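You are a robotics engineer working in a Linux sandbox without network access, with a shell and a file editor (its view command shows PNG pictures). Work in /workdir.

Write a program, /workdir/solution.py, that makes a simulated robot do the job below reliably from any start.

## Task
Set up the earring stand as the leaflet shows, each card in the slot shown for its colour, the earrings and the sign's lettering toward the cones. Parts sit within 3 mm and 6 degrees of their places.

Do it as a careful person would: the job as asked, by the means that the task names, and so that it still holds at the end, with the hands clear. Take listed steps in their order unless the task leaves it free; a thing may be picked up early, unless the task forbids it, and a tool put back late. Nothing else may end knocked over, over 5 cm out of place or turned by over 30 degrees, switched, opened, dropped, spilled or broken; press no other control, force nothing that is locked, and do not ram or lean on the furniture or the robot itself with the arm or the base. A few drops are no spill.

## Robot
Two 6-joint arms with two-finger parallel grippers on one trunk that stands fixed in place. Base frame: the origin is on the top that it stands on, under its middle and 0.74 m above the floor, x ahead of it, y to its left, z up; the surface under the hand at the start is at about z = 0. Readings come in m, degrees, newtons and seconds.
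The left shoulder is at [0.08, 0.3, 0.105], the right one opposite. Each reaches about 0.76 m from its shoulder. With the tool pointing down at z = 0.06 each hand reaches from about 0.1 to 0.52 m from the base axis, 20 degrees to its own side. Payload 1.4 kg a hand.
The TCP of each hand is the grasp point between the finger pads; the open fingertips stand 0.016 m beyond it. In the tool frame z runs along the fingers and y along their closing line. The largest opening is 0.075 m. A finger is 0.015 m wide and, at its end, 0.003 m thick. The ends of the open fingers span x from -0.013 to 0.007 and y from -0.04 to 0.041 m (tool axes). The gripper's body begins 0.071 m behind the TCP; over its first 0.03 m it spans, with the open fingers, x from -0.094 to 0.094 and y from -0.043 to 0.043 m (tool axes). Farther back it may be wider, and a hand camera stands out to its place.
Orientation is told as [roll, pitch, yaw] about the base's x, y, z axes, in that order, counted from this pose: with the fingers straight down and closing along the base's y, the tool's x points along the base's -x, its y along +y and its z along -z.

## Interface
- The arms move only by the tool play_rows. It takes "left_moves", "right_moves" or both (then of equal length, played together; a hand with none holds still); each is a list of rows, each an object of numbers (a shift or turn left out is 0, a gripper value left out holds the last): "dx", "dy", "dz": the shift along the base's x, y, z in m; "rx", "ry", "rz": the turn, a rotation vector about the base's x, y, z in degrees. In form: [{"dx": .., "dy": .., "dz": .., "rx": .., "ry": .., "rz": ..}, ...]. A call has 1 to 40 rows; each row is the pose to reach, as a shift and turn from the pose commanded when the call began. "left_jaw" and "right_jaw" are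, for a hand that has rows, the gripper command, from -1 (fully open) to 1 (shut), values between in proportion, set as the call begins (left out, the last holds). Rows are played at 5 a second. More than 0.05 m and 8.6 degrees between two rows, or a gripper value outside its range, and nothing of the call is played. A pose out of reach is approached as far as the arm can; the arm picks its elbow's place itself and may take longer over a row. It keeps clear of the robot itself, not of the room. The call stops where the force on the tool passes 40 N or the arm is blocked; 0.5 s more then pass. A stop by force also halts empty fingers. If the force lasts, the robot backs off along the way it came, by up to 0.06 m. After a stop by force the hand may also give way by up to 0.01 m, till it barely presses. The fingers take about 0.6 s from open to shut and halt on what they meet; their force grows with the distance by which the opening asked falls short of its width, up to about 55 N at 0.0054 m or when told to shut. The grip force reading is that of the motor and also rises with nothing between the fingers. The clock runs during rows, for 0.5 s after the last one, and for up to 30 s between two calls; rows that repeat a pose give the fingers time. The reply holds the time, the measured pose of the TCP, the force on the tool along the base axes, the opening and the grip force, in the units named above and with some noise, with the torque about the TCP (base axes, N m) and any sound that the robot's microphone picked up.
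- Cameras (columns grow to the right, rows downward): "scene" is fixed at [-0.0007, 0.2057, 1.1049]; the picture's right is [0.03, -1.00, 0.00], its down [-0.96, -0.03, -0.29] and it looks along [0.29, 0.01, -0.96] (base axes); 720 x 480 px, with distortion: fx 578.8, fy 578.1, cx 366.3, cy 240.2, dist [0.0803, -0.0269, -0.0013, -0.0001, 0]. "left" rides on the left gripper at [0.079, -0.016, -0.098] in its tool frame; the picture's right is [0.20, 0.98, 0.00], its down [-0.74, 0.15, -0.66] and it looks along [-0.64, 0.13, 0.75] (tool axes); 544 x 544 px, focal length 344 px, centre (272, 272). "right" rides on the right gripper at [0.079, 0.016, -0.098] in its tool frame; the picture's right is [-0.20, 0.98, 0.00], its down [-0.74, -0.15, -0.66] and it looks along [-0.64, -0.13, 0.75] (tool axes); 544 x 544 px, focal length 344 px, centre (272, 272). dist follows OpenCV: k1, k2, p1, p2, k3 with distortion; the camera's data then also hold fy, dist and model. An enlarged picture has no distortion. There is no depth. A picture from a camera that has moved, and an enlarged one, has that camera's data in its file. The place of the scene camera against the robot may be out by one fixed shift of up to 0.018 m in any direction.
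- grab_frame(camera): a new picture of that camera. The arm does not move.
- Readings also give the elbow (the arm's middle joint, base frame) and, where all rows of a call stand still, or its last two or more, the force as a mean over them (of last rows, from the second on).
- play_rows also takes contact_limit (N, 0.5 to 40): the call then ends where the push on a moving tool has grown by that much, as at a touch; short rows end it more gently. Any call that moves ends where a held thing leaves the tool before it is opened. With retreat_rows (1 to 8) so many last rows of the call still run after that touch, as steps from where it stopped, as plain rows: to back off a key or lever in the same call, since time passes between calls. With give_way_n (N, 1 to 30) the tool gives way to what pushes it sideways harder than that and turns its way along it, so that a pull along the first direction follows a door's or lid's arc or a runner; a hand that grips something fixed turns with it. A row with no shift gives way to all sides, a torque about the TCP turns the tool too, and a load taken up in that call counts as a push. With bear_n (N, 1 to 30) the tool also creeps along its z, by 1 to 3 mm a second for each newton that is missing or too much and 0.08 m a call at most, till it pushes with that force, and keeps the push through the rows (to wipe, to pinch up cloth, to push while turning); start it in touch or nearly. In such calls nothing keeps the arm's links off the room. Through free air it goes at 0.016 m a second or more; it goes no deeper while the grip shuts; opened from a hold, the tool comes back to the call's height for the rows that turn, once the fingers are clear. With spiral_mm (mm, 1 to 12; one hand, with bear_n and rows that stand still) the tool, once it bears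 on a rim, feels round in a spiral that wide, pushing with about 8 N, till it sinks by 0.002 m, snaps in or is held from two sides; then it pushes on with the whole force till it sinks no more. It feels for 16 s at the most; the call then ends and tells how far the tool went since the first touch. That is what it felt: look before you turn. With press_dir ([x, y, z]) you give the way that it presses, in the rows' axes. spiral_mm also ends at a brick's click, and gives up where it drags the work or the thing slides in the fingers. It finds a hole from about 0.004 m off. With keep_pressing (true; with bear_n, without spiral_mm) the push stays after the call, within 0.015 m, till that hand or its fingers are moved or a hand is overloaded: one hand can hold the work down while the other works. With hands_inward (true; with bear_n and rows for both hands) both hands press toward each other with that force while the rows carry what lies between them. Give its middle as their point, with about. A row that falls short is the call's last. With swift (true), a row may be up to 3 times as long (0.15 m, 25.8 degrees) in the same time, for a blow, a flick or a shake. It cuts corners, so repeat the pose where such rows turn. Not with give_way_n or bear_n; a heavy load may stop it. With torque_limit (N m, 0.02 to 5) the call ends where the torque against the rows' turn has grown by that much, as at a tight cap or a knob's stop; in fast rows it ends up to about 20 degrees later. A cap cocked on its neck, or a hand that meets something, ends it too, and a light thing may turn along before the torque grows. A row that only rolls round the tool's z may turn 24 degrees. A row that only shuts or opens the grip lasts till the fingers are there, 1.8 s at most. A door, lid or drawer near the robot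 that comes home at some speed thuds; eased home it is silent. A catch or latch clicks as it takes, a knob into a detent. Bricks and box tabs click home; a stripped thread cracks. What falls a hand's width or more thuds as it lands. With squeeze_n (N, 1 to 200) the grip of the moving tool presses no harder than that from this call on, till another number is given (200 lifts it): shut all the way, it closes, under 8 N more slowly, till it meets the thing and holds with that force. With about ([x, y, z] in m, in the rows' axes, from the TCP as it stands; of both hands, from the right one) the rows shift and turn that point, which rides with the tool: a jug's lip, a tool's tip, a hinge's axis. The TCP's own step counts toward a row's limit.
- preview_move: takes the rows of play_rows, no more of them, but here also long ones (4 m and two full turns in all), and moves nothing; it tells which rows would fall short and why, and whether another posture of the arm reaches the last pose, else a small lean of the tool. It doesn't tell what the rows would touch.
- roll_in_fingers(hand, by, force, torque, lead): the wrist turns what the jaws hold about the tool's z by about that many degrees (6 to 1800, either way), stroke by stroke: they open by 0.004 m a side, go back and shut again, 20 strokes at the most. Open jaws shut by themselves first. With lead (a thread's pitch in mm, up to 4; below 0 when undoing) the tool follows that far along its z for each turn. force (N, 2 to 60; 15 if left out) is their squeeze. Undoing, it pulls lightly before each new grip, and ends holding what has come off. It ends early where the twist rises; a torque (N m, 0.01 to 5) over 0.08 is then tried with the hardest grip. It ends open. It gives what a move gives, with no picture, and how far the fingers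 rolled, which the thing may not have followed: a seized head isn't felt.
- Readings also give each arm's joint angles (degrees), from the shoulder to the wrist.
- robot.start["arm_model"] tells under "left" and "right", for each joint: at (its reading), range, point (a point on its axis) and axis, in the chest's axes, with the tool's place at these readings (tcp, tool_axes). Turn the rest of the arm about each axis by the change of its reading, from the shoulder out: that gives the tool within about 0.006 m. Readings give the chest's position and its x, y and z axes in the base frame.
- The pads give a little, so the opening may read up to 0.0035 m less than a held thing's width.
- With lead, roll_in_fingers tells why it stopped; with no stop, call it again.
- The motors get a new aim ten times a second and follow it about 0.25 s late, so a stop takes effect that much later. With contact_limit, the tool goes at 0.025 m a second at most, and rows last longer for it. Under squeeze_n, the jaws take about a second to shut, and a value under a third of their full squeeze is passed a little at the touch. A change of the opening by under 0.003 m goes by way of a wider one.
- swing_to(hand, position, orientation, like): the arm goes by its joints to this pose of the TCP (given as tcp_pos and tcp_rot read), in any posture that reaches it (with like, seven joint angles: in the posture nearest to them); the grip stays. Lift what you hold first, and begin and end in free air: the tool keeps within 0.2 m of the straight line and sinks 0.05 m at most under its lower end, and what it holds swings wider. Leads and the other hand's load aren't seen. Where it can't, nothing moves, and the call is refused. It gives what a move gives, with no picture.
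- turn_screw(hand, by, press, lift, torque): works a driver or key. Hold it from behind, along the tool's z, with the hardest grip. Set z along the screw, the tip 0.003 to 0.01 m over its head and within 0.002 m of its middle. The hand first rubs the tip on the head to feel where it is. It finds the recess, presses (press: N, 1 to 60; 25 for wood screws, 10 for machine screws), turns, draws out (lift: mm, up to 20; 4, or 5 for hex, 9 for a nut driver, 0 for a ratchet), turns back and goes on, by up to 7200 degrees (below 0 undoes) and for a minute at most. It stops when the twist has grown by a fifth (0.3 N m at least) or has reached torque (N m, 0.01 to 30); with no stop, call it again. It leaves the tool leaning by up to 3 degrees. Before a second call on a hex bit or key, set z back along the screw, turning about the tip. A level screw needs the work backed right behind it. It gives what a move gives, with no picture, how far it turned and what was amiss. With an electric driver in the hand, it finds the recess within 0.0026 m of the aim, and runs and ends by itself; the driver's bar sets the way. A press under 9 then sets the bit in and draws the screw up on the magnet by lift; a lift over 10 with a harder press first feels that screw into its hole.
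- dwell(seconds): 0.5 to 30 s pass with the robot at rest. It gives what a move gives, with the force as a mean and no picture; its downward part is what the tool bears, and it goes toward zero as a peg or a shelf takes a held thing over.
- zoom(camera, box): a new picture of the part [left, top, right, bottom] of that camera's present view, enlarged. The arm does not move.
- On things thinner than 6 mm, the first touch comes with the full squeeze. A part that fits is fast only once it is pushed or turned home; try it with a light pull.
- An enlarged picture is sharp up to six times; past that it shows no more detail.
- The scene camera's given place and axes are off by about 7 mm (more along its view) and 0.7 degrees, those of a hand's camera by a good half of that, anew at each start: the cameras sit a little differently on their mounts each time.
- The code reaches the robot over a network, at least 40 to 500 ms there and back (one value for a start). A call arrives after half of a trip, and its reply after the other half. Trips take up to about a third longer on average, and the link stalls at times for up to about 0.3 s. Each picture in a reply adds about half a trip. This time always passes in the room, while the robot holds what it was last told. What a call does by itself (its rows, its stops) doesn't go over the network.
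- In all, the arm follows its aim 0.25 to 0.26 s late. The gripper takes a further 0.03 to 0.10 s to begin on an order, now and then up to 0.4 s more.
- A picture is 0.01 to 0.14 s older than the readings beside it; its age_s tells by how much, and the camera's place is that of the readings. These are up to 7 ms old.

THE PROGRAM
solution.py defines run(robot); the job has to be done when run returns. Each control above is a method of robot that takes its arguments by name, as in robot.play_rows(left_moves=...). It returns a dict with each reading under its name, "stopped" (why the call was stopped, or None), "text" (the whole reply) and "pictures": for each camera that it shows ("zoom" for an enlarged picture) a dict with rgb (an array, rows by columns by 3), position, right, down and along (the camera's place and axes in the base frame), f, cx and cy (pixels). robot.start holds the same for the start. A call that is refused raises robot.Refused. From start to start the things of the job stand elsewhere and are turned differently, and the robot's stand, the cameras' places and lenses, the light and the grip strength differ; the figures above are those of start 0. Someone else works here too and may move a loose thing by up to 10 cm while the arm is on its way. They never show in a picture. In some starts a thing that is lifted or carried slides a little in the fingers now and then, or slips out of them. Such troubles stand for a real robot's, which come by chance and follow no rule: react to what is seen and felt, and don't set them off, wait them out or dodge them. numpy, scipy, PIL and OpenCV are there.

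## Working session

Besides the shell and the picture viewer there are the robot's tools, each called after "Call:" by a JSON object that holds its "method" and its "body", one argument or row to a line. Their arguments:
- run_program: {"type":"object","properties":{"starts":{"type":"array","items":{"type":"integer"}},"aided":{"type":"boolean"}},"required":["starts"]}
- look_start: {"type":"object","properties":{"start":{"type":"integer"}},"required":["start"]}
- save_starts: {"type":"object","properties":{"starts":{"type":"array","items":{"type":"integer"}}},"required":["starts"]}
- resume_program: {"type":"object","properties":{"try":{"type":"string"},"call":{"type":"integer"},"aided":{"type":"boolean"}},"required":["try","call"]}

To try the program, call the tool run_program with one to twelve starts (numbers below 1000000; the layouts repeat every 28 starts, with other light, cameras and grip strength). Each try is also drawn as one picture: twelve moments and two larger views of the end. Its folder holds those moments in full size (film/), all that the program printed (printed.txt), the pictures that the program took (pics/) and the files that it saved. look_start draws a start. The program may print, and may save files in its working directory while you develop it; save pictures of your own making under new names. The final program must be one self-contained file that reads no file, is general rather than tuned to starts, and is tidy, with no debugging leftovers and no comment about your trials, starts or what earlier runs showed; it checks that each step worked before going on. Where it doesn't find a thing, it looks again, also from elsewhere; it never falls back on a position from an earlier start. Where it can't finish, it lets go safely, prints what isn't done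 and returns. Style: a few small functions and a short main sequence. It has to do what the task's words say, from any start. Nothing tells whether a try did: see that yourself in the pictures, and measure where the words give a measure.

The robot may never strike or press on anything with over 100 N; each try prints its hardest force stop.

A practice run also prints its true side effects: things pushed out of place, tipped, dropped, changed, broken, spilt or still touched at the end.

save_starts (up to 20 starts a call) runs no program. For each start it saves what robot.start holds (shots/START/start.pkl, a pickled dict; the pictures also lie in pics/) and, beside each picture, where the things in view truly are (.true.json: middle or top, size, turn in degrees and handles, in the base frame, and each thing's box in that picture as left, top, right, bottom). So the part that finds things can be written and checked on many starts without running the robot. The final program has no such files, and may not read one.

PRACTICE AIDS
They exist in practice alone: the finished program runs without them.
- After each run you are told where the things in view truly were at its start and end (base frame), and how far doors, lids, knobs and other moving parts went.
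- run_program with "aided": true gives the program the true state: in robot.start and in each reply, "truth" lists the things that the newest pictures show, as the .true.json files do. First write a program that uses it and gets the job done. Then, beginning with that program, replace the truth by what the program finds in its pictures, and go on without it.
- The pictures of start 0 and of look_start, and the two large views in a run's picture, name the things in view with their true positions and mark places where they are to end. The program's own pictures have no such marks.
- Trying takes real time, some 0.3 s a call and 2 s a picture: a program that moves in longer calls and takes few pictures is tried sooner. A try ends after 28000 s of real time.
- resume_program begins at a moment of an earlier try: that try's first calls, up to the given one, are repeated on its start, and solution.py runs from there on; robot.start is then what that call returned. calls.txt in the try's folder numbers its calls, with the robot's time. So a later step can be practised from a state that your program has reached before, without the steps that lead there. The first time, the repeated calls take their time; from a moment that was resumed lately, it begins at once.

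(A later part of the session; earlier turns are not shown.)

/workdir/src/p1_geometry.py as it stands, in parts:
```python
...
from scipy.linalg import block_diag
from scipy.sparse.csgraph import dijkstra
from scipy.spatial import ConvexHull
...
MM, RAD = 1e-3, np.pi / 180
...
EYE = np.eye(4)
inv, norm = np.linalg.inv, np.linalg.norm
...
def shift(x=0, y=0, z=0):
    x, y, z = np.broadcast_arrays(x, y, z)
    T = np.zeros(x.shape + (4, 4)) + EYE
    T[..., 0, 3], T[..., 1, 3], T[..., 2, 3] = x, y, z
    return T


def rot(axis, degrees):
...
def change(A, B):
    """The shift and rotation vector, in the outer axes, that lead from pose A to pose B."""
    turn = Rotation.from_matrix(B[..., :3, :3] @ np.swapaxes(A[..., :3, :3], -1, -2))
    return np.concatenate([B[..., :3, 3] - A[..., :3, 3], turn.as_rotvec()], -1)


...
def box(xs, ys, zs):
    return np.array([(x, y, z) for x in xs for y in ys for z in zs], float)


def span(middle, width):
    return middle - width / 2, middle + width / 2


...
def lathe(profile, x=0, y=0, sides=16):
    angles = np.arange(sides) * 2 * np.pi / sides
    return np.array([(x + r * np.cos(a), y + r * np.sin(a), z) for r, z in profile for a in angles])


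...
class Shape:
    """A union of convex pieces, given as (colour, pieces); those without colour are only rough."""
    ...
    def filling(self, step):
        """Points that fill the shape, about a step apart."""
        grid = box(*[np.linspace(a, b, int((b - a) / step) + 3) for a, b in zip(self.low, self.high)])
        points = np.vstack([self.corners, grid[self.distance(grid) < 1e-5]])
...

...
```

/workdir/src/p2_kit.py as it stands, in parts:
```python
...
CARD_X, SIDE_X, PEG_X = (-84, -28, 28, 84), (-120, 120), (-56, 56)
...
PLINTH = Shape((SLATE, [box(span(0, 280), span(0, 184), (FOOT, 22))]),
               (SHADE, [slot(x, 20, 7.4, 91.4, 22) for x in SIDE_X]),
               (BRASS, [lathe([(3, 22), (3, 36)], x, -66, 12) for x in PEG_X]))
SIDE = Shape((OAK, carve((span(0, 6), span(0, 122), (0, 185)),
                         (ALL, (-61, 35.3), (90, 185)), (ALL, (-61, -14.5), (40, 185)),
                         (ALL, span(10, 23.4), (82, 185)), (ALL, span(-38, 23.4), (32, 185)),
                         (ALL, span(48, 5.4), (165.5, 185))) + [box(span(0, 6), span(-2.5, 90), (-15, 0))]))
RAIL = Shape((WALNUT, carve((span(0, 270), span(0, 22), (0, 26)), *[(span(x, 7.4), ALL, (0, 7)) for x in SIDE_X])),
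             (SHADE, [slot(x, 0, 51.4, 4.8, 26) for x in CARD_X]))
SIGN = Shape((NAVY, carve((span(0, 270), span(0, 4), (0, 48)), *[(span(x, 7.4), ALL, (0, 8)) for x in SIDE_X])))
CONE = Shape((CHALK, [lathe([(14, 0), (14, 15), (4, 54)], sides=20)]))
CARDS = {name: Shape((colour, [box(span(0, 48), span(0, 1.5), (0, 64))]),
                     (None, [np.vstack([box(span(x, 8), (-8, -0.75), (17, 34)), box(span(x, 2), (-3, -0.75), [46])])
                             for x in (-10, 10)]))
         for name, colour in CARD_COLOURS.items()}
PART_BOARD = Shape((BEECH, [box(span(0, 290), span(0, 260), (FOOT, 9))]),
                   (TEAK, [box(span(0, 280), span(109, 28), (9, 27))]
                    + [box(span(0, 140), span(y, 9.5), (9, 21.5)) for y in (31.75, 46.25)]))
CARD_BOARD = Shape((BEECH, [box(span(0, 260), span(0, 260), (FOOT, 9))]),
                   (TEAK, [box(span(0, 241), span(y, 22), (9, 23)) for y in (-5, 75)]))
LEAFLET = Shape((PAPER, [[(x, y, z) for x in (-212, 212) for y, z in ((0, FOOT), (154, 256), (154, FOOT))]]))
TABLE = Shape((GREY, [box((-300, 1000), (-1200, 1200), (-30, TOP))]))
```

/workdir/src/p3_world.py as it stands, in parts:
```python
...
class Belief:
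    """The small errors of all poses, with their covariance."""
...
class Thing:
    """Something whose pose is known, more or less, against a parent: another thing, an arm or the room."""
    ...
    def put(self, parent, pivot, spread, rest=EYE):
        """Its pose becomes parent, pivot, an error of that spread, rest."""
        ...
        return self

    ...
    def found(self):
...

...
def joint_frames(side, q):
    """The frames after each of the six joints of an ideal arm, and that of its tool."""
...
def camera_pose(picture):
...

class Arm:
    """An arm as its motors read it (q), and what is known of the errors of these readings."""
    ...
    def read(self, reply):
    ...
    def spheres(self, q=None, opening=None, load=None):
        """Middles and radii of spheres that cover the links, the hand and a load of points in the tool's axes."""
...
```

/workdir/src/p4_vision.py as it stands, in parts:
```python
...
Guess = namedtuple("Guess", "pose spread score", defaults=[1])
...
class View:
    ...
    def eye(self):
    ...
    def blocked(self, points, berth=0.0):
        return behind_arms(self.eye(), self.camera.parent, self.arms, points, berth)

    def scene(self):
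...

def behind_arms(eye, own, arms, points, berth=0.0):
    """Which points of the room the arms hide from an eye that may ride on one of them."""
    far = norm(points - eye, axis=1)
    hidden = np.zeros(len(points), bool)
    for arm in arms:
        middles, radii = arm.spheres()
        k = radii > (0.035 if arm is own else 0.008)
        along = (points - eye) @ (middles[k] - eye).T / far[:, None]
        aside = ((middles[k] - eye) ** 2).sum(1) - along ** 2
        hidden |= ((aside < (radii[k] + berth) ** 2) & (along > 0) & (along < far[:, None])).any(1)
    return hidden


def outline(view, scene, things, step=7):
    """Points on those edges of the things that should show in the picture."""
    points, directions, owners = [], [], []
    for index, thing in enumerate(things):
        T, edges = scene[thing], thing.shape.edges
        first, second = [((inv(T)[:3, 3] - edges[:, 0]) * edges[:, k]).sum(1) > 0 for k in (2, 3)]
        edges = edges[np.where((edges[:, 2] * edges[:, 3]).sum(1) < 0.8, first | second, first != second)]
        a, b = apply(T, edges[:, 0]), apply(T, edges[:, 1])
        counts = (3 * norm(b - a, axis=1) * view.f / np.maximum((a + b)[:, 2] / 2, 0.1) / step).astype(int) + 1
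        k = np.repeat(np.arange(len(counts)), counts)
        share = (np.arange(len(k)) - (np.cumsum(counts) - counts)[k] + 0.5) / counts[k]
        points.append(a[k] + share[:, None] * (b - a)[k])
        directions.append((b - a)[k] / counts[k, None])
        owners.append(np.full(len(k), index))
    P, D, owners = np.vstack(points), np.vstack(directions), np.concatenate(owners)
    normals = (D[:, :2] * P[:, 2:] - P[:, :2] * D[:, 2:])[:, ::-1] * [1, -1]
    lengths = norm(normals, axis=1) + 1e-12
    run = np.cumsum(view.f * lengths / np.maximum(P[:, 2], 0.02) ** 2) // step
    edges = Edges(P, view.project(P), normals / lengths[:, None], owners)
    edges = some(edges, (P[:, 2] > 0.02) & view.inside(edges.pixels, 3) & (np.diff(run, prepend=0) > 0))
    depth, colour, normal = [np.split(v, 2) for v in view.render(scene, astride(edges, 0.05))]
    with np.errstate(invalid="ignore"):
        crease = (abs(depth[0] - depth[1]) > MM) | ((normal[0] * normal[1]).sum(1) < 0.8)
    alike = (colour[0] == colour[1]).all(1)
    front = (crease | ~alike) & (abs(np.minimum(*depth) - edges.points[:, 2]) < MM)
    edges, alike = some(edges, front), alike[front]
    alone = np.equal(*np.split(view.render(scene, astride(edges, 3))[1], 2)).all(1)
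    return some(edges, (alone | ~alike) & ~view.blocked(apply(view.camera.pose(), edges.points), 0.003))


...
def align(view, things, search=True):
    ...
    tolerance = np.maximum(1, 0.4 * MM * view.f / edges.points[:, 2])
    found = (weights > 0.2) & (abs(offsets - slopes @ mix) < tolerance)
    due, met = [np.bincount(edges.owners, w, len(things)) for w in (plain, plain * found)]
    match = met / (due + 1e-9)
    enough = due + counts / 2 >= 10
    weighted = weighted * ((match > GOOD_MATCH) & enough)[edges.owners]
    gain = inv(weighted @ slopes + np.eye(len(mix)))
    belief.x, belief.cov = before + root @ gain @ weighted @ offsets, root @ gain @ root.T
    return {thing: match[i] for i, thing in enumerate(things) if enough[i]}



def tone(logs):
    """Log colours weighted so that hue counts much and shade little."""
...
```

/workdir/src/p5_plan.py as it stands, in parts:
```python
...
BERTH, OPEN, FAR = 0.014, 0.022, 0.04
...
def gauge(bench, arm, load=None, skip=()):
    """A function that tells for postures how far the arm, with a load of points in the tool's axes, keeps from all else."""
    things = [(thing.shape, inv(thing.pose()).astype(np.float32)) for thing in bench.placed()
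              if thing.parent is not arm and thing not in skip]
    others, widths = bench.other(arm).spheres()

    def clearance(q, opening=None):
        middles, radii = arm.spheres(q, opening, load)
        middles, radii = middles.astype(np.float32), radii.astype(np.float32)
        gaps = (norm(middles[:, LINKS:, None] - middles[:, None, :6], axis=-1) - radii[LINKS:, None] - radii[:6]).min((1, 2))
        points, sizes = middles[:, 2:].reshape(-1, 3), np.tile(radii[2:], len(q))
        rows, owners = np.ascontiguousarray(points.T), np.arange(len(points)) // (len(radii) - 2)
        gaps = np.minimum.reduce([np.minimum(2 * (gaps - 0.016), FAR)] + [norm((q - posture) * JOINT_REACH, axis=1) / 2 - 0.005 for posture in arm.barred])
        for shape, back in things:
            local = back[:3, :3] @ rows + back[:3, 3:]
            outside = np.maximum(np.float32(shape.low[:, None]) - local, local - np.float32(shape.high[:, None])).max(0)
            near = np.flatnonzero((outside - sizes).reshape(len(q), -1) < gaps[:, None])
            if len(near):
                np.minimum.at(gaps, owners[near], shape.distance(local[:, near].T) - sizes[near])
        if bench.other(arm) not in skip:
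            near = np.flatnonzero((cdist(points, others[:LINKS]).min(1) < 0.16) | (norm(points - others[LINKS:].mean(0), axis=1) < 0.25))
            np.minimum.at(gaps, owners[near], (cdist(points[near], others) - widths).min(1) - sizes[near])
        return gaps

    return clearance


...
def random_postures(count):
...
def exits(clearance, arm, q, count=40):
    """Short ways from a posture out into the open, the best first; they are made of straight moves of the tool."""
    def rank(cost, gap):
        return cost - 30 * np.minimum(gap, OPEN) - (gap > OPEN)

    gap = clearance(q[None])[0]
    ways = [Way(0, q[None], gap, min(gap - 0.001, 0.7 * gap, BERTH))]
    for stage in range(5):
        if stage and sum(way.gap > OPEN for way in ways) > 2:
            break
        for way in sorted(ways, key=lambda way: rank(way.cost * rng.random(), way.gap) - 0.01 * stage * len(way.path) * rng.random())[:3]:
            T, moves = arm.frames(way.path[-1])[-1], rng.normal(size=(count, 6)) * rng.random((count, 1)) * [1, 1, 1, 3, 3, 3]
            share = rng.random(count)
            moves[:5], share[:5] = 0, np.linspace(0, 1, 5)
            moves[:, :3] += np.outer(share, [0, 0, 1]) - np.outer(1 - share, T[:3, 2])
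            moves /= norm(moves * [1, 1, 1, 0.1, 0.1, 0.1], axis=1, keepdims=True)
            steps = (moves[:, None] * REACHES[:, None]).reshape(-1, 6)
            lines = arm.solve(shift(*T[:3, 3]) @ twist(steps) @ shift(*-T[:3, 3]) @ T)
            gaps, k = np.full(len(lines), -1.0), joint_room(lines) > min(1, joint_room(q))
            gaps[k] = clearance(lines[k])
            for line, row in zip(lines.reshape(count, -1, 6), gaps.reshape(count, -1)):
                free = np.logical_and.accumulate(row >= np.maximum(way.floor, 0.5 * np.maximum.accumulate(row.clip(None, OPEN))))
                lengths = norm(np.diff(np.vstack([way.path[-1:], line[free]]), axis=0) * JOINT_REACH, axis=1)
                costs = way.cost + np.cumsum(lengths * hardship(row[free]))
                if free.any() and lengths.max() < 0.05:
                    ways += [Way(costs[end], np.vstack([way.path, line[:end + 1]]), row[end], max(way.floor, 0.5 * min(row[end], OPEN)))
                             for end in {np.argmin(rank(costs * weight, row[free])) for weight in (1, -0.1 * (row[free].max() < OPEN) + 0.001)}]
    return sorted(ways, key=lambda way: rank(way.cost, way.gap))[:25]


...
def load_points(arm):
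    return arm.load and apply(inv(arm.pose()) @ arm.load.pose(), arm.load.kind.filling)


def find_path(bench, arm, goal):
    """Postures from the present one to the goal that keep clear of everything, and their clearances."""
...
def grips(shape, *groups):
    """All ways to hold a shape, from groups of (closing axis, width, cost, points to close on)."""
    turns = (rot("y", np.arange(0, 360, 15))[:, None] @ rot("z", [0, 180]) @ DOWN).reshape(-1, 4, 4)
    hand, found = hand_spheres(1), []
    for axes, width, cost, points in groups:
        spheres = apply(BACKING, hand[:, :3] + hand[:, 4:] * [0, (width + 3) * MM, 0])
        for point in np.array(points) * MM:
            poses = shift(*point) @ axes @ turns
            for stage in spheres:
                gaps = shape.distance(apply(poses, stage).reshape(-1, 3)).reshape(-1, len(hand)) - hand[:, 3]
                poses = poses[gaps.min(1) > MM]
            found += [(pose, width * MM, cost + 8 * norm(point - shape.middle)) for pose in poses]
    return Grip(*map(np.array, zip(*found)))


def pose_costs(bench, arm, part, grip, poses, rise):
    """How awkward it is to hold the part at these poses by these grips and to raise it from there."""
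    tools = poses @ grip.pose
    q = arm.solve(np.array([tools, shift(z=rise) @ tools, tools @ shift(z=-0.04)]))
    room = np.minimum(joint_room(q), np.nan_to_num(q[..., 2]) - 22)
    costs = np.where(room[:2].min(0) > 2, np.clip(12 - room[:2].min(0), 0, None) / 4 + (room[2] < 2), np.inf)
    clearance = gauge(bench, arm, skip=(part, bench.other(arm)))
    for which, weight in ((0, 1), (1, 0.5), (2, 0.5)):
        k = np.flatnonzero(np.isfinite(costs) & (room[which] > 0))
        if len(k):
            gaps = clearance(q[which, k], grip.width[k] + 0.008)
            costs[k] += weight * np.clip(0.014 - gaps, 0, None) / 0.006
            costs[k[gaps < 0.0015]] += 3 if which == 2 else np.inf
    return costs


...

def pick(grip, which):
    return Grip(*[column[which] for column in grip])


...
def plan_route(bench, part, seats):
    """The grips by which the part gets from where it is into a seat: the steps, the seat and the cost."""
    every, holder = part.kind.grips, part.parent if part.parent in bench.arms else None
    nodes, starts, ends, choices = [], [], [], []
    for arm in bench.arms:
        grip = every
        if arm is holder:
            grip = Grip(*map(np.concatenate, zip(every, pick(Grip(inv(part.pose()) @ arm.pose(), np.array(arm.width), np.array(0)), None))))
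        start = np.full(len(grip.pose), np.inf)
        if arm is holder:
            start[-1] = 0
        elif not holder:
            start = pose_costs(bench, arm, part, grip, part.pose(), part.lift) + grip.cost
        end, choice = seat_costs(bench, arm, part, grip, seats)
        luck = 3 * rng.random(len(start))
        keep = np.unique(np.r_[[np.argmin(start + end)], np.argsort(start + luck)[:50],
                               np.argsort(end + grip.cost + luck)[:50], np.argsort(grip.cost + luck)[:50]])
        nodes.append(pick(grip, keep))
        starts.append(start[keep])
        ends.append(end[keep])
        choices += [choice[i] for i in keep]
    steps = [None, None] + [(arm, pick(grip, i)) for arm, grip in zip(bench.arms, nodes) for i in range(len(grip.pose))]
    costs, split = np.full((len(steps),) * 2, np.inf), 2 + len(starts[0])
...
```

```bash
cd /workdir/src; python - <<'E'
import re
def sub(f,a,b,n=1):
    s=open(f).read();assert s.count(a)>=1,(f,a);open(f,'w').write(s.replace(a,b) if n==0 else s.replace(a,b,n))
sub('p1_geometry.py','from scipy.sparse.csgraph','from scipy.optimize import linear_sum_assignment\nfrom scipy.sparse.csgraph')
# arms hiding
s=open('p4_vision.py').read()
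a=s.index('def behind_arms');b=s.index('def outline')
s=s[:a]+'''def behind(eye, middles, radii, points):
    """Which points of the room these spheres hide from the eye."""
    far = norm(points - eye, axis=1)[:, None]
    along = (points - eye) @ (middles - eye).T / far
    aside = ((middles - eye) ** 2).sum(1) - along ** 2
    return ((aside < radii ** 2) & (along > 0) & (along < far)).any(1)


'''+s[b:]
s=s.replace('''        return behind_arms(self.eye(), self.camera.parent, self.arms, points, berth)
''','''        """Which points of the room the arms hide."""
        hidden = np.zeros(len(points), bool)
        for arm in self.arms:
            middles, radii = arm.spheres()
            k = radii > (0.035 if arm is self.camera.parent else 0.008)
            hidden |= behind(self.eye(), middles[k], radii[k] + berth, points)
        return hidden
''').replace('if enough[i]}\n\n\n\n','if enough[i]}\n\n\n')
open('p4_vision.py','w').write(s)
sub('p5_plan.py','for thing in bench.placed()\n','for thing in bench.placed() + [bench.fence]\n')
sub('p5_plan.py','''                free = np.logical_and.accumulate(row >= np.maximum(way.floor, 0.5 * np.maximum.accumulate(row.clip(None, OPEN))))
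''','''                gained = np.maximum.accumulate(row.clip(None, OPEN))
                free = np.logical_and.accumulate(row >= np.maximum(way.floor, np.minimum(gained / 2, gained - 0.0005)))
''')
sub('p5_plan.py','max(way.floor, 0.5 * min(row[end], OPEN)))','max(way.floor, min(row[end] / 2, row[end] - 0.0005, OPEN / 2)))')
sub('p5_plan.py','''    """All ways to hold a shape, from groups of (closing axis, width, cost, points to close on)."""''','''    """All ways to hold a shape, from groups of (closing axis, width, cost, points to close on, how far the TCP stays back)."""''')
sub('p5_plan.py','for axes, width, cost, points in groups:','for axes, width, cost, points, back in groups:')
sub('p5_plan.py','poses = shift(*point) @ axes @ turns\n','poses = shift(*point) @ axes @ turns @ shift(z=-back * MM)\n')
sub('p5_plan.py','''            gaps = clearance(q[which, k], grip.width[k] + 0.008)
''','''            gaps = clearance(q[which, k], grip.width[k] + 0.008)
            if not which:
                shut = clearance(q[0, k], grip.width[k])
                gaps = np.minimum(gaps, shut - 0.0015 * (shut < gaps - 0.0005))
''')
sub('p5_plan.py','''        start = np.full(len(grip.pose), np.inf)
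''','''        start, bad = np.full(len(grip.pose), np.inf), failure_costs(arm, part, grip)
''')
sub('p5_plan.py','part.pose(), part.lift) + grip.cost\n','part.pose(), part.lift) + grip.cost + bad\n')
sub('p5_plan.py','''        luck = 3''','''        end += bad
        luck = 3''')
sub('p5_plan.py','''def pick(grip, which):''','''def failure_costs(arm, part, grip):
    """A cost for grips like those that have gone wrong before."""
    return sum(4 * np.exp(-norm(change(pose, grip.pose) / [0.03, 0.03, 0.03, 0.7, 0.7, 0.7], axis=1))
               for hand, pose in part.failures if hand is arm)


def pick(grip, which):''')
sub('p5_plan.py','load.kind.filling)\n\n\ndef find_path','load.kind.filling)\n\n\ndef find_path')
E
cat > p6_bench.py <<'E'

# ---------------------------------------------------------------- the bench

class Kind:
    """What all parts of a sort have in common: their grips, and how they go into a seat."""

    def __init__(self, shape, holds, mates, depth, turns, play, rub=(1.5, 4, 1.5, 6), tip=0):
        self.filling, self.grips = shape.filling(0.014), grips(shape, *holds)
        self.mates, self.depth, self.rise = np.array(mates) * MM, depth * MM, (depth + 5) * MM
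        self.turns, self.play, self.rub, self.tip = turns, np.array(play), rub, tip


def part_kinds():
    x, y, z = rot("z", 90), EYE, rot("x", 90)
    side_points = [(0, 48, h) for h in (152, 130, 108)] + [(0, 52, 85), (0, 52, 55), (0, 52, 25), (0, 30, 78), (0, 10, 70),
                                                           (0, -6, 78), (0, -6, 52), (0, -38, 24), (0, -54, 26), (0, 0, -6)]
    along = range(-100, 101, 20)
    card_points = [(a, 0, h) for a in (-16, 0, 16) for h in (62, 2)] + [(a, 0, h) for a in (-22, 22) for h in (57, 9)]
    leans = [(EYE, 0), (rot("x", 4), 1), (rot("x", -4), 1)]
    return {
        "side": Kind(SIDE, [(x, 6, 0, side_points, 0)], [(0, -47.5, -15), (0, 42.5, -15)], 15, [(EYE, 0)],
                     (0.4, 0.7, 0.3, 0.3, 1, 0.4), (4, 6, 8), 5),
        "rail": Kind(RAIL, [(y, 22, 0, [(a, 0, h) for a in along for h in (21, 5)], 0),
                            (z, 26, 2, [(a, b, 13) for a in along for b in (-8, 8)], 0)],
                     [(a, 0, 0) for a in SIDE_X], 15, [(EYE, 0), (rot("z", 180), 0)], (0.8, 0.6, 0.5, 1, 0.2, 0.3)),
        "card": Kind(CARDS["red"], [(y, 1.5, 0, card_points, 0),
                                    (x, 48, 3, [(0, b, h) for b in (-11, 0, 11) for h in (20, 40, 58)], 0),
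                                    (z, 64, 4, [(0, b, 32) for b in (-12, 12)], 0)],
                     [(-24, 0, 0), (24, 0, 0)], 12, leans, (1, 0.7, 0.5, 4, 0.4, 1)),
        "sign": Kind(SIGN, [(y, 4, 0, [(a, 0, h) for a in range(-120, 121, 20) for h in (40, 8)], 0),
                            (z, 48, 3, [(a, b, 24) for a in along for b in (-11, 0, 11)], 0)],
                     [(a, 0, 0) for a in SIDE_X], 20, [(EYE, 0)], (0.8, 0.5, 0.5, 2, 0.2, 0.3)),
        "cone": Kind(CONE, [(x, 28, cost, [(0, 0, 10)], back) for cost, back in ((0, 4), (0.3, 8), (0.6, 12))],
                     [(0, 0, 0)], 14, [(rot("z", a), 0) for a in range(0, 360, 15)], (1, 1, 0.3, 0.5, 0.5, 0)),
    }


FIXTURES = Shape((None, [lathe([(60, 0), (60, 60), (32, 110)]), lathe([(30, 0), (30, 1000)])]
                  + [box((15, 105), span(y, 204), (0, 14)) for y in (-300, 300)]))
FLAT = Guess(EYE, (8, 8, 0.05, 0.02, 0.02, 3))
RAIL_RESTS = [Guess(EYE, (5, 5, 3, 1.5, 1.5, 2))]
CONE_RESTS = [Guess(EYE, (4, 4, 2, 0.3, 0.3, 0)), Guess(shift(z=0.016) @ rot("x", 104), (4, 4, 2, 3, 3, 8))]


class Bench:
    """The robot and the things before it."""

    def __init__(self, robot):
        self.robot, self.belief, self.things = robot, Belief(), []
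        self.arms = [Arm(self.belief, name, robot.start) for name in ("left", "right")]
        for arm in self.arms:
            q = random_postures(120000)
            tools = joint_frames(arm.side, q)[-1]
            near = (abs(tools[:, :3, 3] - [0.3, 0, 0.27]) < [0.15, 0.16, 0.15]).all(1)
            arm.offers = q[near], tools[near]
        self.overview = robot.start["pictures"]["scene"]
        self.camera = Thing(self.belief, "scene").put(None, camera_pose(self.overview), (9, 9, 13, 0.7, 0.7, 0.7))
        self.fence = Thing(self.belief, "fence").put(None, EYE, np.zeros(6))
        self.table = self.add("table", TABLE).put(None, EYE, np.zeros(6))
        self.add("fixtures", FIXTURES).put(None, EYE, np.zeros(6))
        self.plinth = self.add("plinth", PLINTH, [FLAT])
        self.card_board, self.part_board, self.leaflet = [
            self.add(name, shape, [FLAT], headings=(-130, -50))
            for name, shape in (("card board", CARD_BOARD), ("part board", PART_BOARD), ("leaflet", LEAFLET))]
        kinds = part_kinds()
        self.sides, self.rails, self.cones = [
            [self.add(name, shape, rests, kinds[name]) for _ in range(2)]
            for name, shape, rests in (("side", SIDE, []), ("rail", RAIL, RAIL_RESTS), ("cone", CONE, CONE_RESTS))]
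        self.sign = self.add("sign", SIGN, [], kinds["sign"])
        self.cards = {colour: self.add(colour + " card", shape, [], kinds["card"]) for colour, shape in CARDS.items()}
        self.parts = [thing for thing in self.things if thing.kind]
        self.stock_racks()

    def add(self, name, shape, rests=(), kind=None, headings=(-180, 180)):
        thing = Thing(self.belief, name, shape)
        thing.rests, thing.kind, thing.headings = rests, kind, headings
        thing.lift, thing.seat, thing.failures, thing.trusted = 0.018, None, [], False
        self.things.append(thing)
        return thing

    def stock_racks(self):
        """Expects the parts in the slots of the boards' racks."""
        for side, x in zip(self.sides, (-0.075, 0.069)):
            side.put(self.part_board, shift(x, 0.109, 0.027) @ rot("z", 90), (0.5, 2.5, 0.4, 0.3, 1.5, 0.5)).lift = 0.021
        self.sign.put(self.part_board, shift(0, 0.039, 0.009), (1.5, 0.7, 0.3, 2, 0.2, 0.5))
        for card, place in zip(self.cards.values(), box(CARD_X, (-5, 75), [12]) * MM):
            card.put(self.card_board, shift(*place), (1, 1, 0.3, 4, 0.3, 1))

    def placed(self):
        return [thing for thing in self.things if thing.found()]

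    def other(self, arm):
        return self.arms[arm is self.arms[0]]
E
```

```text
(no output)
```

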